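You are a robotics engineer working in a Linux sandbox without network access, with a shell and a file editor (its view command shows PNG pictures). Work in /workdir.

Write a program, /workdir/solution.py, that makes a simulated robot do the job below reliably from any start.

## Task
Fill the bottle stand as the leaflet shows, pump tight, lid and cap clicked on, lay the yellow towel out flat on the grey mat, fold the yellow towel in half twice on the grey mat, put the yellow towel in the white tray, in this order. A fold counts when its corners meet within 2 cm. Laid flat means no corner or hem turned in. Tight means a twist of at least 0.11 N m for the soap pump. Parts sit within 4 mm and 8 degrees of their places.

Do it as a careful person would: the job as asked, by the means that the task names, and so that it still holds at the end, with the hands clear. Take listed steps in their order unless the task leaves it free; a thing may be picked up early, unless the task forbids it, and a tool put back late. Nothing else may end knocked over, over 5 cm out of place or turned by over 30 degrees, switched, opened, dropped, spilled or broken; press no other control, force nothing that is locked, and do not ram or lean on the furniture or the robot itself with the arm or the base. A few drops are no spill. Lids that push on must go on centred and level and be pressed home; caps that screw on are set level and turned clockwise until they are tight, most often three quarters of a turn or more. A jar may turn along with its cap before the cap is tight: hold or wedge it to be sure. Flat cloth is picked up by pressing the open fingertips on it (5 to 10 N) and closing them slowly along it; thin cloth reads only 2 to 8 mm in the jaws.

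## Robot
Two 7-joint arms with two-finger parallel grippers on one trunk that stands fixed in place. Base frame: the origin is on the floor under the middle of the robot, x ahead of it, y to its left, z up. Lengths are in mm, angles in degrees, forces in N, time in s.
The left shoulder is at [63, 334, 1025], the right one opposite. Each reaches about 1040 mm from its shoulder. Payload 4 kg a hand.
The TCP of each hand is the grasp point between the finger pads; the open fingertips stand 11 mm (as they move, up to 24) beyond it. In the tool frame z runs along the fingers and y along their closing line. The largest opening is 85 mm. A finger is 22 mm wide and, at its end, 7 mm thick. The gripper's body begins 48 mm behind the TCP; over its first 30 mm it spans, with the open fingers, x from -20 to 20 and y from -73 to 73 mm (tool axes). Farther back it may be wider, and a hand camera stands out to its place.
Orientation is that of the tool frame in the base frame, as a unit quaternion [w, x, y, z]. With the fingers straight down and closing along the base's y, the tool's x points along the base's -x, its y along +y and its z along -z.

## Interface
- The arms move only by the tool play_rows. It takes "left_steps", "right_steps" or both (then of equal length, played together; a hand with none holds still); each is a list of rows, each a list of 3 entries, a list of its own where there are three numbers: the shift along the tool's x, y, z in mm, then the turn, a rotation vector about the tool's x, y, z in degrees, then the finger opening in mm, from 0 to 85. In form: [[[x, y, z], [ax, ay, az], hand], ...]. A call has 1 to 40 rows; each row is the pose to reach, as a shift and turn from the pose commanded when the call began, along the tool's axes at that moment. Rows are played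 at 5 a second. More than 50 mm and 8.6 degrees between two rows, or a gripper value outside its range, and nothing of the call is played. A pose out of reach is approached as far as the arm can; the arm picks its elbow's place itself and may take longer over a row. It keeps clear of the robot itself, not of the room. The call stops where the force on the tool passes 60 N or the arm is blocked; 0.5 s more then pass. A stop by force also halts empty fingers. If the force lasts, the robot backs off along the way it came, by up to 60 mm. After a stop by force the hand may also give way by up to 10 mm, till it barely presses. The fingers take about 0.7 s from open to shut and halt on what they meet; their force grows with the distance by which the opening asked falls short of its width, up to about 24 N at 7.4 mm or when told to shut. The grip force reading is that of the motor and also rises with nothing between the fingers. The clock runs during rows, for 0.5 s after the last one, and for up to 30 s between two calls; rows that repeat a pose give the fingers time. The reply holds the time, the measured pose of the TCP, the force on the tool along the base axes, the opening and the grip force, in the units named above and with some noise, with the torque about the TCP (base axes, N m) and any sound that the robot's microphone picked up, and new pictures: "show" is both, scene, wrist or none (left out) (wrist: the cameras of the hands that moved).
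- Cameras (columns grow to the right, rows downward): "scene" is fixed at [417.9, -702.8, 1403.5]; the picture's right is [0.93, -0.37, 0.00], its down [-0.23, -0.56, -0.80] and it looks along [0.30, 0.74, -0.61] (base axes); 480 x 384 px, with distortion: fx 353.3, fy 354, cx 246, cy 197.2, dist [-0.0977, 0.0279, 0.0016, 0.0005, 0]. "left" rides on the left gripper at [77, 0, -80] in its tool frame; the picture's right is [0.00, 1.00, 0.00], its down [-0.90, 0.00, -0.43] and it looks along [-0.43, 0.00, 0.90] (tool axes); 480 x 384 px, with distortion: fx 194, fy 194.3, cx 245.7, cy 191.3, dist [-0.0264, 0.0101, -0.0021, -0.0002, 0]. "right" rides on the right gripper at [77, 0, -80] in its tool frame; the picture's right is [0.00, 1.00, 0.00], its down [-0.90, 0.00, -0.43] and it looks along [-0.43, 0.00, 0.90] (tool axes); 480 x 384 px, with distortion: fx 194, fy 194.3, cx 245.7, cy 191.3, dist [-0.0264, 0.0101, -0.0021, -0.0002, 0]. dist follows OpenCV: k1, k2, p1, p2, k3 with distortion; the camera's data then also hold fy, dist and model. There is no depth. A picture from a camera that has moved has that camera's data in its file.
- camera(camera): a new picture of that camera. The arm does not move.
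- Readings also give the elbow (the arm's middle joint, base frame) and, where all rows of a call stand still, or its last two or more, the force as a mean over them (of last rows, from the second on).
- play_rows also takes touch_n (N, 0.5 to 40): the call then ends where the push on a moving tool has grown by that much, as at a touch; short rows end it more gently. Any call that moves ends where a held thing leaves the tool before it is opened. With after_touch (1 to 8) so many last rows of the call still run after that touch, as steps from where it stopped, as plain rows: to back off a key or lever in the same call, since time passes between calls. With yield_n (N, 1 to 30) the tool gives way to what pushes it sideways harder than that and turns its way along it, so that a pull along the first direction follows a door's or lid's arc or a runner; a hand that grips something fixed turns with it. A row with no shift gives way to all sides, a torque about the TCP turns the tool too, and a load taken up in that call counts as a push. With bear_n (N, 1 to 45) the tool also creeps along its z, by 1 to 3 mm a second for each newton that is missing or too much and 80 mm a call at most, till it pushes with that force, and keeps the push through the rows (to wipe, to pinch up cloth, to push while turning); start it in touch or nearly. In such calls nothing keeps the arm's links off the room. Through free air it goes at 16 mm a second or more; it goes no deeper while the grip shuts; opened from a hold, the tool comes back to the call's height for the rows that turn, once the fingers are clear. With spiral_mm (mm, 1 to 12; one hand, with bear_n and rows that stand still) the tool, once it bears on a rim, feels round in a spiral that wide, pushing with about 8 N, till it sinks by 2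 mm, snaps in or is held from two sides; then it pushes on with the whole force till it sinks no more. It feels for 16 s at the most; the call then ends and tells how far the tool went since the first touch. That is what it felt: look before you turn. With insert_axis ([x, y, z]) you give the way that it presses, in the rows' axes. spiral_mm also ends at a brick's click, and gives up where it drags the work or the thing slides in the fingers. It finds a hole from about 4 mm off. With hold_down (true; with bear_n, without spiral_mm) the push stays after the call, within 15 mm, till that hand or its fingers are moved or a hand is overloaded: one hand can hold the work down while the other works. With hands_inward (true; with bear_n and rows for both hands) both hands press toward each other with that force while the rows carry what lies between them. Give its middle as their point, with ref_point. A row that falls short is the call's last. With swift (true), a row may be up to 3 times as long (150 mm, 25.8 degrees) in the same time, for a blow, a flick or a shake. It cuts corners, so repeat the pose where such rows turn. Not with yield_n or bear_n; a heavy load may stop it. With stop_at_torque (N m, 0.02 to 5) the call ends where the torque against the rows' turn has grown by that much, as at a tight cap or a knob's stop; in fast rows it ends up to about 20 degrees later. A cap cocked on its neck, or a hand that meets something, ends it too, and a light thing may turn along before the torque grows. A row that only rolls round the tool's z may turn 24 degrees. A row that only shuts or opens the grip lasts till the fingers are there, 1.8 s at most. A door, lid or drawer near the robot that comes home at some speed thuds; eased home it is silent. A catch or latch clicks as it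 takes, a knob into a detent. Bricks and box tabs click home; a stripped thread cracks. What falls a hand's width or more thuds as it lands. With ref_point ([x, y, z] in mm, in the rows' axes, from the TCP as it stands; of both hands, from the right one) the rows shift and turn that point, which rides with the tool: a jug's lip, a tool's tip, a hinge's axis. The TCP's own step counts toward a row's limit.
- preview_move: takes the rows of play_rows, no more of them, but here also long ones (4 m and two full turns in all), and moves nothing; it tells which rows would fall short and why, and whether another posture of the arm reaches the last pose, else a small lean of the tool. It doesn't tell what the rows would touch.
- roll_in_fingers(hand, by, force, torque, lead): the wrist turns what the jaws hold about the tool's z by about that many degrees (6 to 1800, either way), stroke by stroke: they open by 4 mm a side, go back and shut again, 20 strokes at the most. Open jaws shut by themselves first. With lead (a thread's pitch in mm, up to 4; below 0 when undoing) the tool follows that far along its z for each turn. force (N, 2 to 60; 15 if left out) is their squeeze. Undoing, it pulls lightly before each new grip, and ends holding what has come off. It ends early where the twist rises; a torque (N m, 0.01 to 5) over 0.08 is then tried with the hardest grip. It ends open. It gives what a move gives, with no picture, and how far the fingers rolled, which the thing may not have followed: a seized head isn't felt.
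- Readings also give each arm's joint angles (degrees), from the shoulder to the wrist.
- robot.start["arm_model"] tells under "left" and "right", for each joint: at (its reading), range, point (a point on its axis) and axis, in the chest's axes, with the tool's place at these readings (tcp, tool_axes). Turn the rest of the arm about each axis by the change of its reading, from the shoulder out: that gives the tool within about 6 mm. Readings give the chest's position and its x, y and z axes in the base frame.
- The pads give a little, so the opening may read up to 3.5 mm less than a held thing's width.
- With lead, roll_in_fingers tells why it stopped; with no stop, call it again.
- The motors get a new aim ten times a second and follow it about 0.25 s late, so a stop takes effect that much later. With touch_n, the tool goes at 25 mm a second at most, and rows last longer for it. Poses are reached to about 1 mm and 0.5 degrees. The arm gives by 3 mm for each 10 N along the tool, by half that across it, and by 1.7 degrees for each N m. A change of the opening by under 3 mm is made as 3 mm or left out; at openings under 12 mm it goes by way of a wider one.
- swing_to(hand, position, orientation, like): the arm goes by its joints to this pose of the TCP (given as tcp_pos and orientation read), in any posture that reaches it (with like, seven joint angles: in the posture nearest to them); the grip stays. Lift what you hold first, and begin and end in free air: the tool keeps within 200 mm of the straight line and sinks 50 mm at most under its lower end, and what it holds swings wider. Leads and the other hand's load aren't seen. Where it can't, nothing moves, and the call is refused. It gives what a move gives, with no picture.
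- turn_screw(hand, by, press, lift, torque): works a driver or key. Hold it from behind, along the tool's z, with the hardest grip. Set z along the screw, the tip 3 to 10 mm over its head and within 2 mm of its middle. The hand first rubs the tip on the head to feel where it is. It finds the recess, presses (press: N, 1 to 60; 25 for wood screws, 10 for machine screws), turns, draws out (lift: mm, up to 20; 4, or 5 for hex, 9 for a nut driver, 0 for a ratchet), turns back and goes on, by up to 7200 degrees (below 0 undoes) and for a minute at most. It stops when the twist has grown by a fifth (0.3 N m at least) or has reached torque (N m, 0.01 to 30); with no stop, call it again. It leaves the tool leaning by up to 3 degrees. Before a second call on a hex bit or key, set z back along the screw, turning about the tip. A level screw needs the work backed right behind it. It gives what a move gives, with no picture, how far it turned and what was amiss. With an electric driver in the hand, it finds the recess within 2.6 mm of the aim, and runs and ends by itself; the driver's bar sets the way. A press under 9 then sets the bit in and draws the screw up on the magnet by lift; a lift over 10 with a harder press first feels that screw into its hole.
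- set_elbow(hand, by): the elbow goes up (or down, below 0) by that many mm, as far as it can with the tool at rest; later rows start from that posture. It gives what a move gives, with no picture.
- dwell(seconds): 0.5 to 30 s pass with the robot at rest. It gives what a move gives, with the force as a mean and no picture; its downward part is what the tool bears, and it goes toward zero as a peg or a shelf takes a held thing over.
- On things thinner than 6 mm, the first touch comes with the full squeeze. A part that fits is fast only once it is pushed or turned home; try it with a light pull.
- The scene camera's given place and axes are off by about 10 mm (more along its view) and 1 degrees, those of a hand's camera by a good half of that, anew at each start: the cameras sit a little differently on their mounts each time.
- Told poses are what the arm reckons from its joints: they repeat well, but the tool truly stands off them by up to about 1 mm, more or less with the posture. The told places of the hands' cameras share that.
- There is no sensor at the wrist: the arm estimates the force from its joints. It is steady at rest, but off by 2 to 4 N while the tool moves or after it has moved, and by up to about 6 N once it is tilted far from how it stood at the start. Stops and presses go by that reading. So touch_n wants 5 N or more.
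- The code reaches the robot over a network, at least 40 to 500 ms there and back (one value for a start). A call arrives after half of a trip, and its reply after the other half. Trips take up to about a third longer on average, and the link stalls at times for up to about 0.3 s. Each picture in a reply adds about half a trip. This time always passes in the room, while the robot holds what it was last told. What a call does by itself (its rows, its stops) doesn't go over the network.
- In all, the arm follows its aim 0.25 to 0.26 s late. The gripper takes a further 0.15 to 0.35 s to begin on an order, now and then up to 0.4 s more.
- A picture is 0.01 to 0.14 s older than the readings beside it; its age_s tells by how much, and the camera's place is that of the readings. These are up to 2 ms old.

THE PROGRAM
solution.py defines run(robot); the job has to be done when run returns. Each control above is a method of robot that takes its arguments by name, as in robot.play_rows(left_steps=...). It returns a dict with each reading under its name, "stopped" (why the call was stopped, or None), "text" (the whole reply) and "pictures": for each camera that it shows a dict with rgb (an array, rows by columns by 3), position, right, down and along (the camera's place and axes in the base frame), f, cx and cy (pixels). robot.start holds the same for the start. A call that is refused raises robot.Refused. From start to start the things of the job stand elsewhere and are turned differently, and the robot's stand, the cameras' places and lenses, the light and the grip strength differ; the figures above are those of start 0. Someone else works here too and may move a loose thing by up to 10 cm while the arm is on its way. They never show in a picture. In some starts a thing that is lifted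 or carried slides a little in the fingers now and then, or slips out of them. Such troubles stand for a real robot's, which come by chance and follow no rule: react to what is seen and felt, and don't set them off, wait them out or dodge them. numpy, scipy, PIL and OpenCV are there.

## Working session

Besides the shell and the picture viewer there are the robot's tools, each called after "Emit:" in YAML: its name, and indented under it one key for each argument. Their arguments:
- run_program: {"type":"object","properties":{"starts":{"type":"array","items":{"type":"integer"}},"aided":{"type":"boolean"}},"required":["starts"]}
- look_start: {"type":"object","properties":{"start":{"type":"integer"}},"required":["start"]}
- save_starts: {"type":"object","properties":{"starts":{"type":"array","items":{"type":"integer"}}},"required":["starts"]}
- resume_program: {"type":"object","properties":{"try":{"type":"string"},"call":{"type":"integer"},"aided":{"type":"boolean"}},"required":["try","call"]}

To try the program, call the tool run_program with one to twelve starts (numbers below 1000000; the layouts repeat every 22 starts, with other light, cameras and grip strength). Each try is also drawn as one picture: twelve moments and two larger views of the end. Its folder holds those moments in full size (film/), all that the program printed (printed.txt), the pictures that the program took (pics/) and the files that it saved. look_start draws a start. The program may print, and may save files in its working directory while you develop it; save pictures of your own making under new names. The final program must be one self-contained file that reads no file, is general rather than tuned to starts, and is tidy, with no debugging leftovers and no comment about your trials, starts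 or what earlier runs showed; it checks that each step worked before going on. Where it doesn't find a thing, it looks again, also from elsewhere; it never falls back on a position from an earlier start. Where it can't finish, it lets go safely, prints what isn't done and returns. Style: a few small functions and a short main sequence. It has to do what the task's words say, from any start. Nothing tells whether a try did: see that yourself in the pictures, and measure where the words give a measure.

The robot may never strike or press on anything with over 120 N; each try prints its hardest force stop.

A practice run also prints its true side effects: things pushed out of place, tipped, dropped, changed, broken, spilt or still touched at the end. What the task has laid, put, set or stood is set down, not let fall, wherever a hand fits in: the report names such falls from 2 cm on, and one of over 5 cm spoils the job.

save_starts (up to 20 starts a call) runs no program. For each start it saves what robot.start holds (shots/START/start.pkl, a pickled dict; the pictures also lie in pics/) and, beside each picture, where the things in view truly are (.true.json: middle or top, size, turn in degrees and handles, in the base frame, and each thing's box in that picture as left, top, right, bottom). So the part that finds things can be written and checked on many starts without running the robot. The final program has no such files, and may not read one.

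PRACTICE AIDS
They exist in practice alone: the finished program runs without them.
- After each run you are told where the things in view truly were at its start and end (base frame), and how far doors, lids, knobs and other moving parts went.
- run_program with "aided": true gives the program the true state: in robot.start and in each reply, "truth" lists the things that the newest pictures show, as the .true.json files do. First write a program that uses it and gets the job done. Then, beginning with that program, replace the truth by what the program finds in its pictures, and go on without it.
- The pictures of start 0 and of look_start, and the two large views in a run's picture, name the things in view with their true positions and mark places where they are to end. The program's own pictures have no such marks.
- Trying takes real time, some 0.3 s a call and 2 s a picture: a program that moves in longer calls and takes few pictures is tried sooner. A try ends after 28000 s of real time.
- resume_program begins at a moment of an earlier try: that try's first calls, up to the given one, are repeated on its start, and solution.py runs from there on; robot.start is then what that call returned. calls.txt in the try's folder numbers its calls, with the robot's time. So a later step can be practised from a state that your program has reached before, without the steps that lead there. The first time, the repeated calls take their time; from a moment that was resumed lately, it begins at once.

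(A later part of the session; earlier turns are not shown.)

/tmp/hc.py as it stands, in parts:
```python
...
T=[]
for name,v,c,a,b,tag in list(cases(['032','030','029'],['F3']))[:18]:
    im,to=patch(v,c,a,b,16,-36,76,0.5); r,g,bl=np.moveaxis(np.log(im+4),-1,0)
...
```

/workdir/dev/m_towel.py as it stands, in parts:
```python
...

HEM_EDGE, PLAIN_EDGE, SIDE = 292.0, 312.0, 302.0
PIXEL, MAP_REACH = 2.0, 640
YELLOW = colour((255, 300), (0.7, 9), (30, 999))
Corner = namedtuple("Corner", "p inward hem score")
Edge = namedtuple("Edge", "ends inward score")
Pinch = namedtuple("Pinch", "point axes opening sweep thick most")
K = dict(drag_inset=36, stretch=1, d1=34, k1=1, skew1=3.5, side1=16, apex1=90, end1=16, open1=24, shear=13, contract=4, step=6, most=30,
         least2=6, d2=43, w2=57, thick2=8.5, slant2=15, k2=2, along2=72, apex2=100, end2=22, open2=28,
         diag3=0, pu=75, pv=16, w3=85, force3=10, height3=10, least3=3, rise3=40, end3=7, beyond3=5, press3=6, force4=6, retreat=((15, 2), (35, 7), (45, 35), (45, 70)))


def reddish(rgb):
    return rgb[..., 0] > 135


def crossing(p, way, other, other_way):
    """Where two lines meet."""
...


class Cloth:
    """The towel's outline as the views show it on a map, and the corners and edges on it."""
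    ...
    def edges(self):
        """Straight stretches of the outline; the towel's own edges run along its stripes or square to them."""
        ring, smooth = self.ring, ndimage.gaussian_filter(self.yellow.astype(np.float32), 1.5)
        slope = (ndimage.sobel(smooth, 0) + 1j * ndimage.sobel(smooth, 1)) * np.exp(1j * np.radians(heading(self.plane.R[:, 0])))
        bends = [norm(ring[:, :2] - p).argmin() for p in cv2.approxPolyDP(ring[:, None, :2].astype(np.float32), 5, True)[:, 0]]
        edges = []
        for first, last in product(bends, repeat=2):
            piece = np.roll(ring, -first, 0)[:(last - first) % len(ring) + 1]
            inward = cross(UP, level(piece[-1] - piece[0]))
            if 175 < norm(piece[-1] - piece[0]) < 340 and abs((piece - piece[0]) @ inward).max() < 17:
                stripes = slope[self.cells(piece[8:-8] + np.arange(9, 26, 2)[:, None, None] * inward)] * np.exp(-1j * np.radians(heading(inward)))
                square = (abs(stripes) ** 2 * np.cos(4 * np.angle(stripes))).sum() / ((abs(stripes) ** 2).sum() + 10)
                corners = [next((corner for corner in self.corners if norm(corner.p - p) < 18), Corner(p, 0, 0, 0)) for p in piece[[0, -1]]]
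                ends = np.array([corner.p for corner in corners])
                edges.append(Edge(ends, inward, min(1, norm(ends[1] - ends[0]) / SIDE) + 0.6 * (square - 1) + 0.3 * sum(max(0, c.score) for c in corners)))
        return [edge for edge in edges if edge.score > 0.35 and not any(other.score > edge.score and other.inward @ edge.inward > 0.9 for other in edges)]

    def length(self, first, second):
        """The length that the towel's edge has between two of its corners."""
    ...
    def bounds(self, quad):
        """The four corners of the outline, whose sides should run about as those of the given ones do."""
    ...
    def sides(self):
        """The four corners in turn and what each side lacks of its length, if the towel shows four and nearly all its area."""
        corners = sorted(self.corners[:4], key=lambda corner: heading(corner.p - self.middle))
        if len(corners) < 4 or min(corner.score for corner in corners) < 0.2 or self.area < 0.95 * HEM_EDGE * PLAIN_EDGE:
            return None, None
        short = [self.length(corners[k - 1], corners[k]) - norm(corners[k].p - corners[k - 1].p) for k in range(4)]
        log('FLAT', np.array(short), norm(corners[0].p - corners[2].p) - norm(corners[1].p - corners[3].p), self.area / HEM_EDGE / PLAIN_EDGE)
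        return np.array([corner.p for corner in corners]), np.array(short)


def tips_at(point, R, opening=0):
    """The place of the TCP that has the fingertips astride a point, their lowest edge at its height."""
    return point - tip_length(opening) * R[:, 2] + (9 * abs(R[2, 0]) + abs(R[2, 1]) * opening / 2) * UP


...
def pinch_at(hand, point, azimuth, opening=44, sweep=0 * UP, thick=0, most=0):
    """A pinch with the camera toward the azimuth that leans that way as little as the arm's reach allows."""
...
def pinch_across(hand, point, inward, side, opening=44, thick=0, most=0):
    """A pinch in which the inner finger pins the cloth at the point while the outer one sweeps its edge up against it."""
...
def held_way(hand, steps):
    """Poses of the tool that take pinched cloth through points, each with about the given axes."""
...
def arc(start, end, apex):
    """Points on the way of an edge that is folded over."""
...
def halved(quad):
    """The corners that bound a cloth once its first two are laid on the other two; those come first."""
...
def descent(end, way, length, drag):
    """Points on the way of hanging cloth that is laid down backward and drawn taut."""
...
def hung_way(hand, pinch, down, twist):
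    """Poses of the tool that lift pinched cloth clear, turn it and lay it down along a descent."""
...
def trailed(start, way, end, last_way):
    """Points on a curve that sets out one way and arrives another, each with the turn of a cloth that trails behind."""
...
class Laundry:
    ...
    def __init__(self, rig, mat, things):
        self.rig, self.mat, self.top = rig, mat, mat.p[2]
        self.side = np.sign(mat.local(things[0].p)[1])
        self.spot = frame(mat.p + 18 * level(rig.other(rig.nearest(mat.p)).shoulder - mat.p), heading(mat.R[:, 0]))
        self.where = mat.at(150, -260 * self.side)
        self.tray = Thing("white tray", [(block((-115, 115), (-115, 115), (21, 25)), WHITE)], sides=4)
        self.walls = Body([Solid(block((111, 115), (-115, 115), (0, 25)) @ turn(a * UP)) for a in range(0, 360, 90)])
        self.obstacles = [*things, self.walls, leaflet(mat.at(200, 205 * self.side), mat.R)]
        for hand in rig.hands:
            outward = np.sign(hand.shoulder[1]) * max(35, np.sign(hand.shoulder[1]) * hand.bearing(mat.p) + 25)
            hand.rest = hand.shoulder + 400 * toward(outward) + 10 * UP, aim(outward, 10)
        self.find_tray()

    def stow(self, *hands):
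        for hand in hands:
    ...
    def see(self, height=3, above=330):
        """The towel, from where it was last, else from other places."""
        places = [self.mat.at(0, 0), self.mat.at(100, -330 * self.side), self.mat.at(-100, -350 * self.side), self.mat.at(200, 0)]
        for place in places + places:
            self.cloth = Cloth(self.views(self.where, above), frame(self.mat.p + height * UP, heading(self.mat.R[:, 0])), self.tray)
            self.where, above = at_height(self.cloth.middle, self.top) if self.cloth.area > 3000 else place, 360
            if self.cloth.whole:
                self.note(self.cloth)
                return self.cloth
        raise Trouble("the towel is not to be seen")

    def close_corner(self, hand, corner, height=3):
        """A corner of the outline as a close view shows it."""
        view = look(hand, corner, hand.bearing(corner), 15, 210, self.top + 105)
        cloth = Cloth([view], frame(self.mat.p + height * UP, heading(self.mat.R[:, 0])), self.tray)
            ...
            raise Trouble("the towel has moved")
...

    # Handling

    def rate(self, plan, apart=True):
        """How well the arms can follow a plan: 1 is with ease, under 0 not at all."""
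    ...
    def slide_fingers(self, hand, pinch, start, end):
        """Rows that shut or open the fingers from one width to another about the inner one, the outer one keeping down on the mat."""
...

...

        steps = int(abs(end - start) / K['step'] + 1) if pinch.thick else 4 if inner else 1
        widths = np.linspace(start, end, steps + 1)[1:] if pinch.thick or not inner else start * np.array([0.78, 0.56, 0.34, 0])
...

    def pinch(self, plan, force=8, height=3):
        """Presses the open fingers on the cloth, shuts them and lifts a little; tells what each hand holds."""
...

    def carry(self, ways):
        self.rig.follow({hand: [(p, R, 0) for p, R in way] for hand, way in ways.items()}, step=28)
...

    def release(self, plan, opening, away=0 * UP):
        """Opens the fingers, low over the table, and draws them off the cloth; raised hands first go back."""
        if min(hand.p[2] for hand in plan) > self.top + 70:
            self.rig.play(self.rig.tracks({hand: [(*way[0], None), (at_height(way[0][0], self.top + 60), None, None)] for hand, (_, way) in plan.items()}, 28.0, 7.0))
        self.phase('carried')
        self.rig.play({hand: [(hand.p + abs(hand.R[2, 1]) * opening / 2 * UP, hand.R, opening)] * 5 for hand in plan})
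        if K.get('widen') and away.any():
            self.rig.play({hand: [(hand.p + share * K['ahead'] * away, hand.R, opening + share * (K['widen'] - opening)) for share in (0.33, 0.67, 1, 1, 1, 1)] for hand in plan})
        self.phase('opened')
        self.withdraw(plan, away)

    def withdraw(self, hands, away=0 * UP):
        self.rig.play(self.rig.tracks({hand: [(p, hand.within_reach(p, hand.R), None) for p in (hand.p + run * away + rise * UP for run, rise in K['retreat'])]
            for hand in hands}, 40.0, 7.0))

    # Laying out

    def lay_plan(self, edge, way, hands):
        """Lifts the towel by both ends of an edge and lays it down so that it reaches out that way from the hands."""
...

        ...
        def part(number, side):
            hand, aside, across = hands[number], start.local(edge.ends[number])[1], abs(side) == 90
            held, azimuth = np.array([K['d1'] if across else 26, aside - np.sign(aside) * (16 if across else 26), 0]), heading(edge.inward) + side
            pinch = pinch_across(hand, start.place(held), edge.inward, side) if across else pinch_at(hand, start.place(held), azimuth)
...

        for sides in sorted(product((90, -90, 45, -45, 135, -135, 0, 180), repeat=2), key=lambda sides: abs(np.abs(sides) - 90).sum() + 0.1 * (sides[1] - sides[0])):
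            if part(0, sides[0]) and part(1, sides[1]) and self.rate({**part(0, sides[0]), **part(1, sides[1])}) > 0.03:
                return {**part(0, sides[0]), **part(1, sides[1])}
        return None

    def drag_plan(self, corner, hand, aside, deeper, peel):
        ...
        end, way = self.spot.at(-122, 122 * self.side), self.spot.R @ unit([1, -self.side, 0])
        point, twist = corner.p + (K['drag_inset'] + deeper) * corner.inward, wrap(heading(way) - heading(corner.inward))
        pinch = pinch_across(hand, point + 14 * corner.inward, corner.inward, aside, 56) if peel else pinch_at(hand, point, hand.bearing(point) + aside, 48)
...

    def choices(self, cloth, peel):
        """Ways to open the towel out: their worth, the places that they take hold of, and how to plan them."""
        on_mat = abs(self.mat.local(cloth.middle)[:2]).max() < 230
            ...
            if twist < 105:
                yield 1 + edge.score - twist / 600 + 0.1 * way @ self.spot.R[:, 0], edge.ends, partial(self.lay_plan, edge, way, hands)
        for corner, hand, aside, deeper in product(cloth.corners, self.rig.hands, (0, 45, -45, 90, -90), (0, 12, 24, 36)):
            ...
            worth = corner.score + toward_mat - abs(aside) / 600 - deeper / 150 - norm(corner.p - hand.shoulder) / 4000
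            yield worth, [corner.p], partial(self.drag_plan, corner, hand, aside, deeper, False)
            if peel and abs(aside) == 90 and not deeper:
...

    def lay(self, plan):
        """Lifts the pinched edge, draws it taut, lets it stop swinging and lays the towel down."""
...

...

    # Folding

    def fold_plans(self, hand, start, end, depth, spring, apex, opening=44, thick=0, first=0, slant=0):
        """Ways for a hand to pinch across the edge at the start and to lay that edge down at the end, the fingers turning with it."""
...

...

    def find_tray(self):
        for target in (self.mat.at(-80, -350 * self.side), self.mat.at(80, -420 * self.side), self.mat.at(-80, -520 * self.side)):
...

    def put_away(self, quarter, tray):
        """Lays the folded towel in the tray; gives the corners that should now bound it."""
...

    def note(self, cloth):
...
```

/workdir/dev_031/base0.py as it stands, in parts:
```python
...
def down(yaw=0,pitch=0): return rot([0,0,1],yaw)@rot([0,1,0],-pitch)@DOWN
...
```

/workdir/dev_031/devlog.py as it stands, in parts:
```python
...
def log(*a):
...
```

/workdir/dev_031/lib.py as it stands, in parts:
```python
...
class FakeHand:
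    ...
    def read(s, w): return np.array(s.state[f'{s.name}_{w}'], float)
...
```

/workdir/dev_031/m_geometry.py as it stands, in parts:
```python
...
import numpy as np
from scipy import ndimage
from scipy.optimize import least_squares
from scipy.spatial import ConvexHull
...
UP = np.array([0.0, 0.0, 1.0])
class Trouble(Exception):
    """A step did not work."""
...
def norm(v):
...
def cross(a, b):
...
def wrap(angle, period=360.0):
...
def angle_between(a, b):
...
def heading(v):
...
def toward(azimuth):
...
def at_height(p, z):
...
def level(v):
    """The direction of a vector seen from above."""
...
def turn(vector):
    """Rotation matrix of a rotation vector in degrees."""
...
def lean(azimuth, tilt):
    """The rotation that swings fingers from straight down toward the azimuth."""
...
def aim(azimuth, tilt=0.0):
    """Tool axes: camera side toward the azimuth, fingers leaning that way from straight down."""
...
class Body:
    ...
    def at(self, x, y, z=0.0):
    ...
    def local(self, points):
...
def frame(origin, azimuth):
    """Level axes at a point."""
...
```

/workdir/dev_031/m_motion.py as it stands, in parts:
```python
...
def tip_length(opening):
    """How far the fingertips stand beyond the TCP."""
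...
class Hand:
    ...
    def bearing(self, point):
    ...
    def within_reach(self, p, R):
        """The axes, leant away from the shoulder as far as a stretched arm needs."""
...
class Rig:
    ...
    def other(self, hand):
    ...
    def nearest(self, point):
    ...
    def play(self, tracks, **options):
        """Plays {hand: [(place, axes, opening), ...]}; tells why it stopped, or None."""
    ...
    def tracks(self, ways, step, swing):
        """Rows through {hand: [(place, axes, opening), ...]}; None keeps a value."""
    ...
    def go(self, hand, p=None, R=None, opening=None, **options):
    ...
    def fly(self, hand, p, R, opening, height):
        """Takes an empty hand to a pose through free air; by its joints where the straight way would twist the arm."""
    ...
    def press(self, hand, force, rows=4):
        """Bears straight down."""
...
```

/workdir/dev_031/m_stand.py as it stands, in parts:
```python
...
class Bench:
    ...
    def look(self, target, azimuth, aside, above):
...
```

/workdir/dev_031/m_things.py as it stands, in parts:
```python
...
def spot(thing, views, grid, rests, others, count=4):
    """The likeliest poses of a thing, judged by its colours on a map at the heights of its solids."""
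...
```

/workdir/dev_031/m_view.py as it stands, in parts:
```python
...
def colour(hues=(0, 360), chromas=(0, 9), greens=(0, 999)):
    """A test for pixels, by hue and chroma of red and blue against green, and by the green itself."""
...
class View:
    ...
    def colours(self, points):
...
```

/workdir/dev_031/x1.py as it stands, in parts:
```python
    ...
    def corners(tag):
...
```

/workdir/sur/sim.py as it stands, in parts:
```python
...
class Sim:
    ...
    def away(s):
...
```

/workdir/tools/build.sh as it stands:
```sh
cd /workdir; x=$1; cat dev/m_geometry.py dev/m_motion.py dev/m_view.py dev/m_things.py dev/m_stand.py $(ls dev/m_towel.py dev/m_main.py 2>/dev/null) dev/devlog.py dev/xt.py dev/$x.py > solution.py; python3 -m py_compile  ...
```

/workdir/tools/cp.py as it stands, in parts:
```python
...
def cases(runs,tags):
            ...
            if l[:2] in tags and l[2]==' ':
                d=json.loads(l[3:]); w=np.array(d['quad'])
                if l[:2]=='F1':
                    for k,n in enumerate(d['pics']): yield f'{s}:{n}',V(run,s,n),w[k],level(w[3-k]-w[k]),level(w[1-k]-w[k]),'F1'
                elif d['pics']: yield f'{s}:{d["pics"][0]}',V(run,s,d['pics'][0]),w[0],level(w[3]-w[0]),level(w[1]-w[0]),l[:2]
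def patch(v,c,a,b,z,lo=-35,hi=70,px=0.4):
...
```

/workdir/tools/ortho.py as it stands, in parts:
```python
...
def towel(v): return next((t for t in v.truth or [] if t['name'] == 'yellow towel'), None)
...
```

View /workdir/viz/a.png

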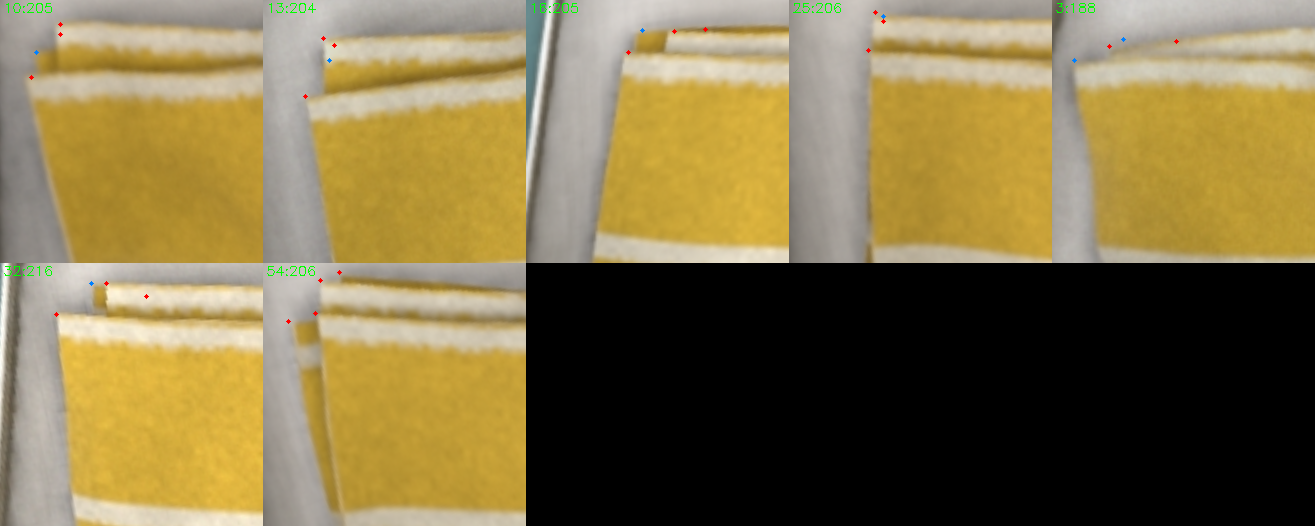

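```bash
cd /workdir/tools; sed -i "s/elif d\['pics'\]:/elif d.get('pics') and 'quad' in d:/; s/d=json.loads(l\[3:\]); w=np.array(d\['quad'\])/d=json.loads(l[3:]); w=np.array(d.get('quad',0))/" cp.py; sed -i "s/\['032','030','029'\],\['F3'\]))\[:18\]/['032'],['F3','F2']))[:12]/" /tmp/hc.py; python3 /tmp/hc.py
```

```text
10:175 [ 0  0  0  0  0  0  0  0 13 22 15 11  8]
10:205 [  0   0   2 228  49   9   7  26  50  27  21  18  16]
13:174 [ 0  0  0  0  0  0  0 13 21 13 10 10  6]
13:204 [  0   0  52 300  20   6   6  55  31  19  16  13  12]
16:175 [ 0  0  0  0  0  0  0  8 13  9  6  5  4]
16:205 [  0   4  31 278  62  19  37  64  25  17  12  12   9]
25:176 [ 0  0  0  0  0  0  0  1 24 17 14 10  7]
25:206 [  0   0   0 206 191  10   5  40  61  25  18  17  13]
3:158 [ 0  0  0  0  0  0  0  1 13 14 15  9  8]
3:188 [  0   0  37 229  25  10  40  60  36  27  21  19  17]
32:186 [ 0  0  0  0  0  0  0  1 23 19 15  9  8]
32:216 [  0   0   4 143 140  23  18  80  50  32  25  18  13]
```

View /workdir/viz/a.png

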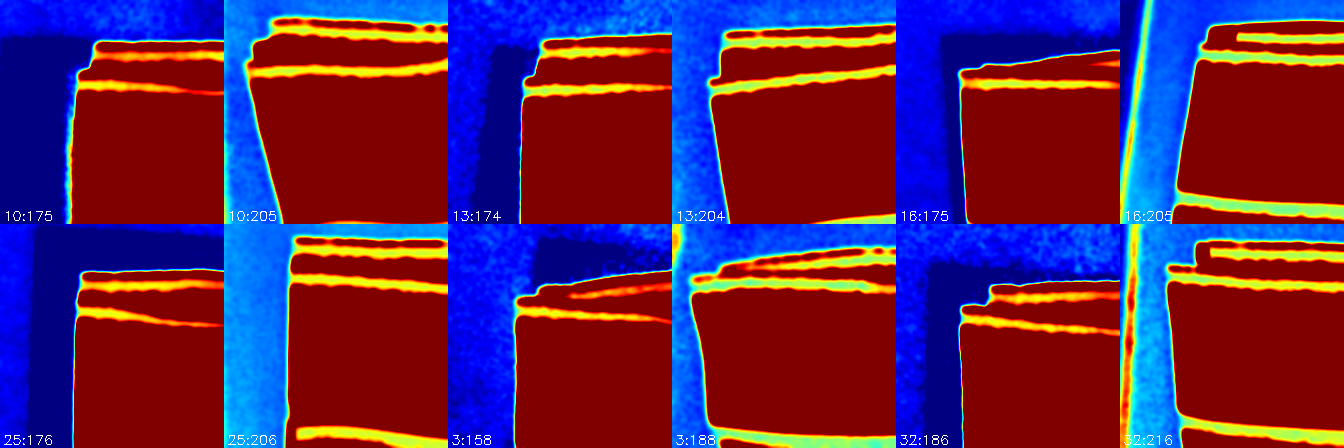

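```bash
cd /workdir; cat > dev/lay_try.py <<'E'
def layer_corners(view, corner, first, second):
    """The top layer's corner in a close view, and the corners of lower layers that peep out; the two ways run inward along its edges."""
    steps = np.arange(-40.0, 76.0, 0.7)
    grid = corner + steps[:, None, None] * first + steps[:, None] * second
    red, green, blue = np.moveaxis(np.log(view.colours(grid) + 4), -1, 0)
    warm = ndimage.gaussian_filter(green - blue, 1)
    parts = ndimage.label(ndimage.binary_opening(warm > max(np.percentile(warm[warm < 0.1], 50) + 0.045, 0.08), np.ones((3, 3))))[0]
    cloth = parts == np.bincount(parts[parts > 0]).argmax()
    shade = red + 0.055 * np.minimum(red - blue, 1.4) - 0.5 * ~cloth

    def edge(shade, start):
        """The first darkening on the way out, on lines from the start on: its place and slope."""
        smooth = ndimage.gaussian_filter(shade, (0.8, 2.5))
        drop = np.roll(smooth, -3, 0) - np.roll(smooth, 2, 0)
        lines = np.nonzero((steps > start + 4) & (steps < start + 26))[0]
        peaks = (drop > 0.1) & (drop >= ndimage.maximum_filter1d(drop, 5, 0)) & (steps[:, None] < 50)
        places = steps[len(steps) - 1 - peaks[::-1, lines].argmax(0)]
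        slope = np.clip(stats.theilslopes(places, steps[lines])[0], -0.25, 0.25)
        return np.median(places - slope * (steps[lines] - start)), slope

    u = 30
    for _ in range(3):
        v, side_slope = edge(shade.T, u)
        u, front_slope = edge(shade, v)
    du, dv = steps[:, None] - u, steps - v
    lower = []
    for out, along in ((front_slope * dv - du, dv), (side_slope * du - dv, du)):
        strip = ndimage.binary_opening(cloth & (out > 1.5), np.ones((4, 4))) & (along < 34)
        if strip.any():
            lower.append(grid[strip][(du + dv)[strip].argmin()])
    return corner + u * first + v * second, lower
E
cd tools; python3 lt.py 032,031 F3,F2 16 | cut -c1-170 | sort -s -k1,1;  python3 lt.py 032 F1 10 | cut -c1-120 | head -40
```

```text
F2 10:175 top err [-2,-1] true others [[-4,6],[-7,8],[-15,9]] found [[-14,9]] spread 17 16
F2 13:174 top err [-2,-2] true others [[-3,12],[-10,13],[-19,8]] found [[-19,9]] spread 20 20
F2 16:175 top err [-1,1] true others [[3,8],[-1,26],[-3,12]] found [] spread 25 0
F2 25:176 top err [-1,-3] true others [[3,4],[-2,1],[-12,-1]] found [[-13,3]] spread 15 13
F2 3:158 top err [-3,-2] true others [[3,9],[-2,33],[-5,11]] found [[-5,13]] spread 33 13
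F2 32:186 top err [-1,-2] true others [[4,9],[1,27],[-10,14]] found [[-9,15]] spread 27 16
F2 54:176 top err [0,0] true others [[13,-5],[1,2],[-4,-3]] found [[-6,-4],[-6,-4]] spread 17 7
F3 10:205 top err [-2,-5] true others [[-10,2],[-17,12],[-21,11]] found [[-20,14]] spread 23 24
F3 13:204 top err [0,0] true others [[-14,10],[-21,11],[-23,7]] found [[-23,8]] spread 24 24
F3 16:205 top err [0,-2] true others [[-9,5],[-9,30],[-9,18]] found [[-9,6]] spread 31 10
F3 25:206 top err [1,0] true others [[-13,6],[-11,6],[-15,3]] found [[-15,3]] spread 15 15
F3 3:188 top err [0,-1] true others [[-9,19],[-8,41],[-6,14]] found [[-6,17]] spread 41 18
F3 32:216 top err [-2,0] true others [[-12,14],[-7,36],[-12,20]] found [[-11,15]] spread 36 18
F3 54:206 top err [1,1] true others [[3,-11],[-16,10],[-13,2]] found [[-14,2],[2,-10]] spread 28 19
F1 10:97 top err [-3,-1] true others [[6,-11]] found [[8,-11]] spread 12 13
F1 10:100 top err [-2,-2] true others [[-1,8]] found [] spread 8 0
F1 10:150 top err [-4,0] true others [[-13,-9]] found [[-9,-9],[-9,-9]] spread 15 13
F1 10:153 top err [-1,-1] true others [[-2,3]] found [] spread 3 0
F1 13:96 top err [-4,-2] true others [[8,-13]] found [[11,-11]] spread 15 15
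F1 13:99 top err [-3,-1] true others [[5,11]] found [] spread 11 0
F1 13:149 top err [-3,-1] true others [[-7,-8]] found [[-6,-8],[-6,-8]] spread 10 9
F1 13:152 top err [-4,-2] true others [[-2,7]] found [] spread 7 0
F1 16:96 top err [-3,-3] true others [[17,-15]] found [[18,-13]] spread 22 21
F1 16:99 top err [-4,-1] true others [[-1,11]] found [] spread 11 0
F1 16:150 top err [-4,1] true others [[-13,-13]] found [[-12,-13],[-12,-13]] spread 18 17
F1 16:153 top err [-1,-1] true others [[-20,4]] found [[-19,4]] spread 20 19
F1 21:82 top err [-2,0] true others [[-1,-26]] found [[0,-26]] spread 26 25
F1 21:84 top err [-2,-4] true others [[-27,18]] found [[-25,21]] spread 32 32
F1 25:80 top err [-4,-1] true others [[2,-13]] found [[6,-13]] spread 13 14
F1 25:83 top err [-4,-3] true others [[-6,8]] found [[-3,9]] spread 10 9
F1 25:151 top err [-4,0] true others [[3,-10]] found [[6,-12]] spread 10 13
F1 25:154 top err [-1,-2] true others [[3,4]] found [] spread 4 0
F1 3:80 top err [-1,0] true others [[-2,-12]] found [[2,-11]] spread 12 10
F1 3:83 top err [-3,-3] true others [[-5,7]] found [[-4,7]] spread 8 8
F1 3:133 top err [3,1] true others [[-6,-15]] found [[-8,-15],[-8,-15]] spread 15 16
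F1 3:136 top err [-1,-4] true others [[-24,7]] found [[-23,8]] spread 24 24
F1 32:107 top err [-5,0] true others [[6,-15]] found [[10,-14]] spread 16 17
F1 32:110 top err [-4,-1] true others [[2,10]] found [] spread 10 0
F1 32:161 top err [-4,2] true others [[-16,-11]] found [[-13,-13],[-13,-13]] spread 19 18
F1 32:164 top err [-1,-1] true others [[-19,3]] found [[-20,4]] spread 19 20
F1 35:81 top err [-3,-2] true others [[6,-11]] found [[9,-8]] spread 12 12
F1 35:84 top err [-1,-1] true others [[17,5]] found [] spread 17 0
F1 5:96 top err [-3,-1] true others [[8,-15]] found [[9,-16]] spread 17 18
F1 5:99 top err [-3,0] true others [[-5,12]] found [[-3,12]] spread 12 12
F1 54:80 top err [-2,0] true others [[7,-11]] found [[9,-8]] spread 12 12
F1 54:83 top err [-4,-2] true others [[10,5]] found [] spread 11 0
F1 54:151 top err [-4,0] true others [[1,-16]] found [[6,-15]] spread 16 15
F1 54:154 top err [-3,-1] true others [[-7,13]] found [[-6,13]] spread 14 14
F1 8:98 top err [-2,-1] true others [[7,-14]] found [[8,-13]] spread 15 15
F1 8:101 top err [-2,-1] true others [[-1,10]] found [] spread 10 0
```

```bash
cd /workdir; mkdir -p dev_032; cp dev/*.py dev_032/; python3 - <<'E'
import re
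p='dev/m_towel.py'; s=open(p).read()
def rep(a,b,cnt=1):
    global s
    assert s.count(a)>=1,a
    s=s.replace(a,b) if cnt==0 else s.replace(a,b,cnt)
def between(a,b,new):
    global s
    i=s.index(a); j=s.index(b,i) if b else len(s); s=s[:i]+new+s[j:]

between('HEM_EDGE, PLAIN_EDGE','def reddish','''HEM_EDGE, PLAIN_EDGE, SIDE = 292.0, 312.0, 302.0
AREA = HEM_EDGE * PLAIN_EDGE
PIXEL, MAP_REACH = 2.0, 640
YELLOW = colour((255, 300), (0.7, 9), (30, 999))
Corner = namedtuple("Corner", "p inward hem score")
Edge = namedtuple("Edge", "ends inward score slack")
Pinch = namedtuple("Pinch", "point axes opening sweep thick most")
K = dict(d1=34, w1=44, thick1=0, most1=0, ahead=(-2.5, 4.5), aside=(15, 11), end1=16, wipe=1, x2=9, y2=-1, rise3=45)


''')
rep('''                edges.append(Edge(ends, inward, min(1, norm(ends[1] - ends[0]) / SIDE) + 0.6 * (square - 1) + 0.3 * sum(max(0, c.score) for c in corners)))
        return [edge for edge in edges if edge.score > 0.35 and not any(other.score > edge.score and other.inward @ edge.inward > 0.9 for other in edges)]
''','''                length, doubtful = norm(ends[1] - ends[0]), sum(corner.score < 0.3 for corner in corners)
                score = min(1, length / SIDE) + 0.6 * (square - 1) + 0.3 * sum(max(0, corner.score) for corner in corners)
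                if score > 0.35:
                    edges.append(Edge(ends, inward, score - 0.7 * doubtful, 0 if doubtful else self.length(*corners) - length))
        return [edge for edge in edges if not any(other.score > edge.score and other.inward @ edge.inward > 0.9 for other in edges)]
''')
rep("self.area < 0.95 * HEM_EDGE * PLAIN_EDGE","self.area < 0.95 * AREA")
rep("self.area / HEM_EDGE / PLAIN_EDGE)","self.area / AREA)")
lay=open('dev/lay_try.py').read().replace("return corner + u * first + v * second, lower","return corner + (u + 2) * first + (v + 1.3) * second, lower")
rep("def tips_at(point, R, opening=0):",lay+"\n\ndef tips_at(point, R, opening=0):")
rep('''        self.find_tray()

    def stow''','''        self.own, self.quarter, self.misses = (), None, []
        self.find_tray()

    def stow''')
rep("                self.note(self.cloth)\n","                report_seen(self, self.cloth)\n")
between("    def close_corner","    # Handling",'''    def close_view(self, hand, point):
        return look(hand, point, hand.bearing(point), 15, 200, self.top + 105)

    def close_corner(self, hand, corner):
        """A corner of the outline as a close view shows it."""
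        cloth = Cloth([self.close_view(hand, corner)], frame(self.mat.p + 3 * UP, heading(self.mat.R[:, 0])), self.tray)
        if cloth.area < 3000 or norm(cloth.ring - corner).min() > 30:
            raise Trouble("the towel has moved")
        return min((found.p for found in cloth.corners if norm(found.p - corner) < 20), key=lambda p: norm(p - corner), default=corner)

    def layers(self, quad, k, height):
        """The top layer's corner and those that peep out below it, at the first or second corner that bounds the folded towel."""
        hand = self.rig.nearest(quad[k])
        self.stow(self.rig.other(hand))
        return layer_corners(self.close_view(hand, quad[k]), at_height(quad[k], self.top + height), level(quad[3 - k] - quad[k]), level(quad[1 - k] - quad[k]))

''')
rep("K['step']","6")
between("    def pinch(self","    def carry",'''    def nip(self, pinches, force=8, height=3):
        """Presses the open fingers on the cloth, shuts them and lifts a little."""
        self.rig.follow({hand: [(tips_at(point + height * UP, R, opening), R, None)] for hand, (point, R, opening, *_) in pinches.items()}, step=15)
        for hand, pinch in pinches.items():
            rows = [(hand.p, hand.R, pinch.opening)] * int(3 + height / 5) + self.slide_fingers(hand, pinch, pinch.opening, pinch.thick)
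            self.rig.play({hand: rows}, bear_n=force, insert_axis=(-UP @ hand.R).tolist())
            log('SHUT', (hand.p + tip_length(hand.read("width")) * hand.R[:, 2])[2] - self.top, np.degrees(np.arcsin(hand.R[2, 1])), hand.read("width"))
        self.rig.play({hand: [(hand.p + lift * UP, hand.R, 0) for lift in (8, 16, 16)] for hand in pinches})
        log('PINCH', {hand.name: float(hand.read("width")) for hand in pinches})

    def pinch(self, plan, force=8, height=3):
        """Takes the hands to the cloth and pinches it; tells the least that one of them holds."""
        rig = self.rig
        self.stow(*(hand for hand in rig.hands if hand not in plan or len(plan) > 1 and norm(hand.p - plan[rig.other(hand)][0].point) < 350))
        for hand, ((point, R, opening, *_), _) in plan.items():
            rig.fly(hand, tips_at(point + 45 * UP, R, opening), R, opening, self.top + 170)
        self.nip({hand: pinch for hand, (pinch, _) in plan.items()}, force, height)
        return min(hand.read("width") for hand in plan)

    def grab(self, plan, most):
        """Pinches the cloth for a lift; a hand that has missed it, or has more than one layer, tries again with another opening."""
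        self.pinch(plan)
        for (hand, (pinch, _)), change in product(plan.items(), (9, 16)):
            if not 2 < hand.read("width") < most:
                pinch = pinch._replace(opening=pinch.opening + (change if hand.read("width") <= 2 else -change))
                self.rig.play({hand: [(hand.p - 8 * UP, hand.R, pinch.opening)] * 4})
                self.rig.go(hand, tips_at(pinch.point + 35 * UP, pinch.axes, pinch.opening), pinch.axes, step=15)
                self.nip({hand: pinch})
        if min(hand.read("width") for hand in plan) < 2:
            raise Trouble("the fingers missed the towel")

''')
between("    def release(self","    # Laying out",'''    def release(self, plan, opening, away=0 * UP):
        """Opens the fingers, low over the table, and draws them off the cloth; raised hands first go back."""
        if min(hand.p[2] for hand in plan) > self.top + 70:
            back = {hand: [(*way[0], None), (at_height(way[0][0], self.top + 60), None, None)] for hand, (_, way) in plan.items()}
            self.rig.play(self.rig.tracks(back, 28.0, 7.0))
        self.rig.play({hand: [(hand.p + abs(hand.R[2, 1]) * opening / 2 * UP, hand.R, opening)] * 5 for hand in plan})
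        if len(plan) > 1 and away.any() and not K['wipe']:
            self.rig.play({hand: [(hand.p + share * 23 * away, hand.R, opening + share * 46) for share in (0.33, 0.67, 1, 1, 1, 1)] for hand in plan})
            return self.withdraw(plan, away, ((6, 20), (12, 45), (12, 70)))
        self.withdraw(plan, away)

    def withdraw(self, hands, away=0 * UP, steps=((15, 2), (35, 7), (45, 35), (45, 70))):
        ways = {hand: [hand.p + run * away + rise * UP for run, rise in steps] for hand in hands}
        self.rig.play(self.rig.tracks({hand: [(p, hand.within_reach(p, hand.R), None) for p in way] for hand, way in ways.items()}, 40.0, 7.0))

''')
rep("def lay_plan(self, edge, way, hands):","def lay_plan(self, edge, way, hands, doubled):")
rep("[K['d1'] if across else 26,","[34 if across else 26,")
between("        for sides in sorted(product((90, -90, 45","            if part(0",'''        cost = {90: 3 * doubled, -90: 3 * doubled, -45: 1, 135: 1.1, 45: 2, -135: 2.1, 0: 2.6, 180: 2.7}
        for sides in sorted(product(cost, repeat=2), key=lambda sides: cost[sides[0]] + cost[wrap(180 - sides[1]) + 180 - 360 * (sides[1] > 0) if 0 else -sides[1] if sides[1] != 180 else 180]):
''')
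rep("cost[wrap(180 - sides[1]) + 180 - 360 * (sides[1] > 0) if 0 else -sides[1] if sides[1] != 180 else 180]","cost[sides[1]] + 0.001 * (sides[1] < 0) - 0.001 * (sides[0] > 0)")
rep('''            if part(0, sides[0]) and part(1, sides[1]) and self.rate({**part(0, sides[0]), **part(1, sides[1])}) > 0.03:
                return {**part(0, sides[0]), **part(1, sides[1])}
''','''            parts = part(0, sides[0]), part(1, -sides[1])
            if all(parts) and self.rate({**parts[0], **parts[1]}) > 0.03:
                return {**parts[0], **parts[1]}
''')
rep("cost[sides[1]] + 0.001 * (sides[1] < 0) - 0.001 * (sides[0] > 0)","cost[sides[1]]")
rep("cost = {90: 3 * doubled, -90: 3 * doubled,","cost = {90: 3 * doubled, -90: 3 * doubled + 0.1,")
rep("K['drag_inset']","36")
rep('"""Ways to open the towel out: their worth, the places that they take hold of, and how to plan them."""','"""Ways to open the towel out: their worth, the places that they take hold of, the slack between those, and how to plan them."""')
rep("edge.ends, partial(self.lay_plan, edge, way, hands)","edge.ends, edge.slack, partial(self.lay_plan, edge, way, hands, peel)")
rep("[corner.p], partial","[corner.p], 0, partial",0)
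between("    def lay(self, plan)","    # Folding",'''    def lay(self, plan, slack):
        """Lifts the pinched edge, draws it taut, lets it stop swinging and lays the towel down."""
        self.carry({hand: way[:3] for hand, (_, way) in plan.items()})
        first, second = plan
        apart, slack = level(first.p - second.p), np.clip(slack + 3, 0, 45)
        taut = {hand: [(hand.p + side * slack / 2 * apart, None, 0)] + [(None, None, 0)] * 4 for hand, side in zip(plan, (1, -1))}
        stop = self.rig.play(self.rig.tracks(taut, 3.0, 7.0), touch_n=5)
        log('STRETCH', slack, bool(stop), [(hand.p - way[2][0]).round().tolist() for hand, (_, way) in plan.items()], [hand.read("ft_force").tolist() for hand in plan])
        self.carry({hand: [(p + ((hand.p - way[2][0]) @ apart) * apart, R) for p, R in way[3:]] for hand, (_, way) in plan.items()})

    def unfold(self):
        """Takes the upper layers of the twice folded towel by their free edge and lays it out halved."""
        quarter, plans = self.cloth.bounds(self.quarter), []
        inward = level(quarter[3] - quarter[0])
        for hand, side, azimuth in product(self.rig.hands, (90, -90), range(0, 360, 90)):
            way, pinch = self.spot.R @ toward(azimuth), pinch_across(hand, quarter[:2].mean(0) + 42 * inward, inward, side, 50)
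            twist = wrap(heading(way) - heading(inward))
            plan = {hand: (pinch, hung_way(hand, pinch, descent(self.spot.p - 115 * way, way, 265, 20), twist))}
            own = turn(twist * UP) @ level(quarter[0] - quarter[1])
            plans.append((self.rate(plan) - 0.1 * own @ self.spot.R[:, 0] - abs(twist) / 3000, plan, [self.spot.p + 75 * own + end * way for end in (-145, 145)]))
        worth, plan, own = max(plans, key=itemgetter(0))
        log('PLAN unfold', worth, self.rate(plan), [h.name for h in plan], [c[:2].round().tolist() for c in own])
        with suppress(Trouble):
            if self.pinch(plan, 6, 16) > 2:
                self.own, self.quarter, self.where = own, None, self.spot.p
                self.carry({hand: way for hand, (_, way) in plan.items()})
        self.release(plan, 44)

    def open_out(self, cloth, liked, spurned, peel):
        """Does the best of the moves that open the towel out; gives the places where the hands let go of it, if it worked, and took it."""
        def rank(choice):
            return sum(worth * (norm(p - q) < 45) for p in choice[1] for worth, places in ((0.3, spurned), (-0.5, liked)) for q in places) - choice[0]

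        for worth, places, slack, make in sorted(self.choices(cloth, peel), key=rank):
            plan = make()
            if plan and self.rate(plan) > 0.03:
                break
        else:
            raise Trouble("no corner of the towel is within reach")
        log('PLAN', 'lay' if len(plan) > 1 else 'drag', worth, self.rate(plan), [p[:2].round().tolist() for p in places],
            [(h.name, round(heading(pinch.axes[:, 0])), bool(pinch.sweep.any()), way[-1][0].round().tolist()) for h, (pinch, way) in plan.items()])
        ends = []
        try:
            self.grab(plan, 6.4 if peel else 99)
            self.where = self.spot.p
            if len(plan) > 1:
                self.lay(plan, slack)
            else:
                self.carry({hand: way for hand, (_, way) in plan.items()})
            ends = [at_height(way[-1][0], self.top) for _, way in plan.values()]
        except Trouble as trouble:
            print(f"Trying again: {trouble}.")
            log('TROUBLE', trouble)
        self.release(plan, 44)
        return ends, list(places)

    def flatten(self):
        """Lays the towel out on the mat till all of it is seen to lie flat there, handy for folding; gives its corners."""
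        spurned, ends, area, stuck = [], [], 0, False
        for attempt in range(24):
            cloth = self.see()
            if self.quarter is not None and cloth.area < 0.35 * AREA and attempt < 3:
                self.unfold()
                continue
            liked, doubled, self.own, self.quarter = self.own, len(self.own) > 0 and cloth.area < 0.62 * AREA, (), None
            quad, short = cloth.sides()
            if quad is not None:
                skew = norm(quad[0] - quad[2]) - norm(quad[1] - quad[3])
                if short.max() < 13 + attempt / 2 and abs(skew) < 45 and abs(self.mat.local(quad)[:, :2]).max() < 193 + attempt:
                    ways = [np.roll(quad[::step], k, 0) for k, step in product(range(4), (1, -1))]
                    worth, quad = max(((self.first_fold(turned)[0], turned) for turned in ways), key=itemgetter(0))
                    if worth > -0.1 - 0.04 * attempt:
                        return quad
                    log('UNHANDY', worth)
                elif short.max() > 13 and area > 0.94 * cloth.area:
                    liked = quad[[short.argmax() - 1, short.argmax()]]
            if ends and cloth.area < area + 3000 and not doubled:
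                spurned, stuck = spurned[-4:] + ends, stuck or cloth.area < 0.77 * AREA
            elif ends:
                spurned = []
            ends, places = self.open_out(cloth, liked, spurned, doubled or stuck and cloth.area < 0.77 * AREA)
            area, spurned = cloth.area * bool(ends), spurned if ends else spurned[-8:] + places + places
            self.own = ends if doubled and len(ends) > 1 and attempt < 3 else ()
        raise Trouble("the towel does not lie flat")

''')
between("    def fold_plans","    def find_tray",'''    def fold_plans(self, hand, start, end, depth, apex, opening, thick, first, slant):
        """Ways for a hand to pinch across the edge at the start and to lay that edge down at the end, the fingers turning with it."""
        way = level(end - start)
        for side in 90, -90:
            pinch = pinch_across(hand, start + depth * way, way, side, opening, thick, first)
            upright = aim(heading(way) + side, np.degrees(np.arcsin(pinch.axes[2, 0])))
            axes = [lean(heading(way), first - share * (first + slant)) @ upright for share in (0, 0.25, 0.6, 0.9, 1)]
            held = pinch.point + pinch.sweep
            yield pinch, held_way(hand, zip(arc(held, held + end - start - (2 * depth - slant / 8) * way, apex), axes))

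    def first_fold(self, quad, offsets=(0 * UP, 0 * UP)):
        """The best plan that lays the first two corners on the other two, each off by its offset, and its worth."""
        a, b, c, d = quad
        inset, way = 16 * level(b - a), level(c + d - a - b)
        plans = [dict(zip(self.rig.hands, pair)) for pair in product(*(
            list(self.fold_plans(hand, start + side * inset, end + side * inset + offset + K['end1'] * UP, K['d1'], 90, K['w1'], K['thick1'], K['most1'], 0))
            for hand, start, end, side, offset in zip(self.rig.hands, (a, b), (d, c), (1, -1), offsets)))]
        return max(((self.rate(plan) * (1.2 + 0.2 * way @ self.spot.R[:, 0]), plan) for plan in plans), key=itemgetter(0))

    def second_fold(self, half):
        """The best plan that lays the first corner of the halved towel on the second, and its worth."""
        a, b, c, d = half
        inset = 72 * level(c + d - a - b)
        plans = [(first + slant / 2, {hand: part}) for hand, first, slant in product(self.rig.hands, (30, 21, 13), (15, 0))
                 for part in self.fold_plans(hand, a + inset, b + inset + 22 * UP, 43, 100, 57, 8.5, first, slant)]
        return max(((self.rate(plan) * (slant / 38) ** 2 * (1 - abs(pinch.axes[2, 0])) ** 3, plan)
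                    for slant, plan in plans for pinch, _ in plan.values()), key=itemgetter(0))

    def fold(self, plan, least, opening, height):
        hand, (pinch, _) = next(iter(plan.items()))
        log('PLAN fold', self.rate(plan), heading(pinch.sweep), [(h.name, round(heading(p.axes[:, 0])), round(angle_between(p.axes[:, 2], -UP)), p.most, round(angle_between(w[-1][1][:, 2], -UP))) for h, (p, w) in plan.items()])
        try:
            if self.pinch(plan, 8, height) < least:
                raise Trouble("the fingers missed a layer of the towel")
            self.carry({hand: way for hand, (_, way) in plan.items()})
        finally:
            self.release(plan, opening, level(pinch.sweep) * (norm(hand.p - pinch.point) > 100))

    def fold_once(self):
        """Lays the towel out and folds it with both hands; gives the corners that should now bound it, the next to be moved first.

        The top layer is set off toward the other corner: it lies inside the second fold, where its way round is shorter.
        """
        quad = self.flatten()
        for k in 3, 2, 0, 1:
            quad[k] = self.close_corner(self.rig.hands[k in (1, 2)], quad[k])
        order = max(([0, 1, 2, 3], [1, 0, 3, 2]), key=lambda order: self.second_fold(halved(quad)[order])[0])
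        half = halved(quad)[order]
        ahead = np.array(K['ahead']) - sum(self.misses) / (len(self.misses) + 1.5)
        offsets = np.outer(ahead, level(half[0] - half[3])) + np.outer(K['aside'], level(half[1] - half[0]))
        report_before(self, ahead)
        self.fold(self.first_fold(quad, offsets[order[:2]])[1], 2.7, 24, 3)
        self.own, self.where = half[:2], half.mean(0)
        self.misses.append(ahead - K['ahead'])
        return half

    def halves(self, half):
        """Looks at the halved towel: the corners that bound it, the lower layer's two, and how far the top layer's lie ahead and aside."""
        cloth = self.see(8)
        if not 0.45 < cloth.area / AREA < 0.6:
            raise Trouble("the towel does not lie halved")
        seen, axes = cloth.bounds(half), np.array([level(half[0] - half[3]), level(half[1] - half[0])])
        layers = [self.layers(seen, k, 10) for k in (0, 1)]
        lower = np.array([(lower or [corner + 5 * axes[0]])[0] for (_, lower), corner in zip(layers, half)])
        self.own = seen[:2]
        return seen, lower, ((np.array([top for top, _ in layers]) - lower) @ axes.T).T

    def halve(self):
        """Folds the towel once, and anew till its corners meet."""
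        for attempt in range(7):
            try:
                half = self.fold_once()
                seen, lower, (ahead, aside) = self.halves(half)
                report_half(self, half, seen, ahead, aside)
                self.misses[-1] = np.clip(ahead - (2, 3), -15, 15) - self.misses[-1]
                if np.hypot(ahead, aside).max() < 19.5 and abs(ahead - (2, 3)).max() < 7.5 + 1.5 * attempt and aside[0] > 8 - 2 * attempt:
                    return np.array([lower[0], lower[1] + (np.diff(ahead) / 2 + K['y2']) * level(half[0] - half[3]), *seen[2:]])
                raise Trouble("the corners of the first fold do not meet")
            except Trouble as trouble:
                print(f"Trying again: {trouble}.")
                log('TROUBLE', trouble)
        raise Trouble("the first fold does not come out right")

    def fold_twice(self):
        """Folds the towel once with both hands and again with one."""
        half = self.halve()
        half[:, 2] = self.top + 8
        report_before(self, 0)
        self.fold(self.second_fold(half + np.outer((0, K['x2'], 0, 0), level(half[1] - half[0])))[1], 6, 28, 6)
        self.own = ()
        self.follow(halved(half[[0, 3, 2, 1]]))

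    def follow(self, quarter):
        """Finds the twice folded towel about where these corners should bound it; the first is its own."""
        self.quarter, self.where = quarter, at_height(quarter.mean(0), self.top)
        cloth = self.see(14, 280)
        if not 0.15 < cloth.area / AREA < 0.33:
            raise Trouble("the towel does not lie folded")
        self.quarter = cloth.bounds(quarter)

    def check_corners(self, limit):
        top, lower = self.layers(self.quarter, 0, 16)
        report_quarter(self, [top, *lower])
        if cdist([top, *lower], [top, *lower]).max() > limit:
            raise Trouble("the towel's corners do not meet")

    # Putting away

    def slide(self, goal, twist):
        """Presses on the folded towel and slides it to a place, turning it; where it can, the way round that eases the top layer outward."""
        quarter, plans = self.quarter, []
        middle, sense = at_height(quarter.mean(0), self.top + 10), np.sign(cross(quarter[0] - quarter[1], quarter[0] - quarter[3])[2])
        for hand, azimuth, angle in product(self.rig.hands, range(0, 360, 30), [a for a in twist + np.array([-360, 0, 360]) if abs(a) < 220]):
            steps = [(middle + (at_height(goal, middle[2]) - middle) * min(1, 1.4 * share), aim(azimuth + angle * share ** 1.3))
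                     for share in np.linspace(0, 1, 7)[1:]]
            way = [(tips_at(p, R, 70), R) for p, R in ((p, hand.within_reach(p + 40 * UP, R)) for p, R in steps)]
            plan = {hand: (pinch_at(hand, middle, azimuth, 70), way)}
            plans.append((self.rate(plan) - max(abs(R[2, 1]) for _, R in way) + 0.1 * sense * np.sign(angle), plan, angle))
        _, plan, angle = max(plans, key=itemgetter(0))
        (hand, (pinch, way)), = plan.items()
        log('PLAN slide', self.rate(plan), hand.name, round(heading(pinch.axes[:, 0])), round(angle_between(pinch.axes[:, 2], -UP)), round(angle), sense, [round(angle_between(R[:, 2], -UP)) for _, R in way])
        self.stow(self.rig.other(hand))
        self.rig.fly(hand, tips_at(pinch.point + 50 * UP, pinch.axes, 70), pinch.axes, 70, self.top + 170)
        self.rig.go(hand, tips_at(pinch.point + 8 * UP, pinch.axes, 70), step=15)
        self.rig.press(hand, 6)
        sunk = hand.p[2] - tips_at(pinch.point, pinch.axes, 70)[2]
        rows = self.rig.tracks({hand: [(p + sunk * UP, R, None) for p, R in way + way[-1:]]}, 20.0, 7.0)
        self.rig.play(rows, bear_n=6, insert_axis=(-UP @ hand.R).tolist())
        self.withdraw(plan)
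        self.follow(goal + (quarter - quarter.mean(0)) @ turn(twist * UP).T)

    def line_up(self):
        """Slides the folded towel to the side of the mat, in line with the tray and with its spine toward it."""
        self.find_tray()
        back = max((self.tray.R @ toward(azimuth) for azimuth in range(0, 360, 90)), key=lambda way: self.side * way @ self.mat.R[:, 1])
        ahead = self.mat.local(crossing(at_height(self.tray.p, self.top), back, self.mat.at(0, -70 * self.side), self.mat.R[:, 0]))[0]
        goal = self.mat.at(np.clip(ahead, -85, -20), -70 * self.side)
        for _ in range(2):
            twist = wrap(heading(back) - heading(self.quarter[1] - self.quarter[2]))
            if abs(twist) > 20 or norm((self.quarter.mean(0) - goal)[:2]) > 45:
                self.slide(goal, twist)
        report_quarter(self, None)
        return back

    def lift_plans(self, back):
        """Plans that take the folded towel where all its layers join and trail it over the rim into the tray, each with its twist."""
        quarter = self.quarter
        pull = level(quarter[2] - quarter[1])
        point = at_height(quarter[2] + 75 * level(quarter[3] - quarter[2]) - 16 * pull, self.top + 7)
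        end = at_height(self.tray.p - ((point - quarter.mean(0)) @ pull + 5) * back, self.top + 7)
        course = trailed(point, pull, end, -back)
        for hand, side in product(self.rig.hands, (0, 180)):
            steps = [(p + min(K['rise3'], 15 + norm(p - point), 0.9 * norm(p - end)) * UP, aim(heading(pull) + side + twist)) for p, twist in course]
            yield {hand: (pinch_at(hand, point, heading(pull) + side, 85), held_way(hand, steps))}, course[-1][1]

    def put_away(self):
        """Lays the folded towel in the tray."""
        for _ in range(3):
            plan, twist = max(self.lift_plans(self.line_up()), key=lambda found: self.rate(found[0]))
            (hand, (pinch, way)), = plan.items()
            log('PLAN tray', self.rate(plan), hand.name, round(heading(pinch.axes[:, 0])), round(angle_between(pinch.axes[:, 2], -UP)), round(twist), way[-1][0].round().tolist())
            if self.pinch(plan, 10, 10) > 3:
                break
            self.release(plan, 85)
            self.follow(self.quarter)
        else:
            raise Trouble("the fingers missed the folded towel")
        try:
            self.carry({hand: way})
            self.rig.press(hand, 6)
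            self.rig.play({hand: [(hand.p, hand.R, 85)] * 7}, bear_n=6, insert_axis=(-UP @ hand.R).tolist())
            self.withdraw(plan)
        except Trouble:
            self.release(plan, 85)
            raise
        self.follow(self.tray.p + (self.quarter - self.quarter.mean(0)) @ turn(twist * UP).T)
        self.find_tray()
        if abs(self.tray.local(self.quarter)[:, :2]).max() > 113:
            raise Trouble("the towel does not lie inside the tray")

    def do_towel(self):
        """Folds the towel and puts it away, all over again where its corners are seen not to meet."""
        for limit in 18.5, 19.5, 21, 23:
            try:
                self.fold_twice()
                self.check_corners(limit + 1)
                self.put_away()
                return self.check_corners(limit)
            except Trouble as trouble:
                print(f"Trying again: {trouble}.")
                log('TROUBLE', trouble); report_pass(self)
        raise Trouble("the towel does not get folded and into the tray")

''')
between("    def put_away(self, quarter, tray)",None,"")
s=s.rstrip()+"\n"
open(p,'w').write(s)
g=open('dev/m_geometry.py').read().replace("from scipy import ndimage\n","from scipy import ndimage, stats\n"); open('dev/m_geometry.py','w').write(g)
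E
grep -n "cost\b" dev/m_towel.py; tail -12 dev/m_towel.py
```

```text
359:        cost = {90: 3 * doubled, -90: 3 * doubled + 0.1, -45: 1, 135: 1.1, 45: 2, -135: 2.1, 0: 2.6, 180: 2.7}
360:        for sides in sorted(product(cost, repeat=2), key=lambda sides: cost[sides[0]] + cost[sides[1]]):
                print(f"Trying again: {trouble}.")
                log('TROUBLE', trouble); report_pass(self)
        raise Trouble("the towel does not get folded and into the tray")

    def find_tray(self):
        for target in (self.mat.at(-80, -350 * self.side), self.mat.at(80, -420 * self.side), self.mat.at(-80, -520 * self.side)):
            views = self.views(target)
            if find(self.tray, views, frame(target, 0).grid(400, 6.0), [(R, self.top - MAT_THICKNESS) for R, _ in self.tray.rests(0)], [],
                    [10, 10, 0.01, 0.01, 0.01, 5], (10, 4, 2)) > 0.3:
                self.walls.p, self.walls.R = self.tray.p, self.tray.R
                return self.tray
        raise Trouble("the white tray is not to be seen")
```

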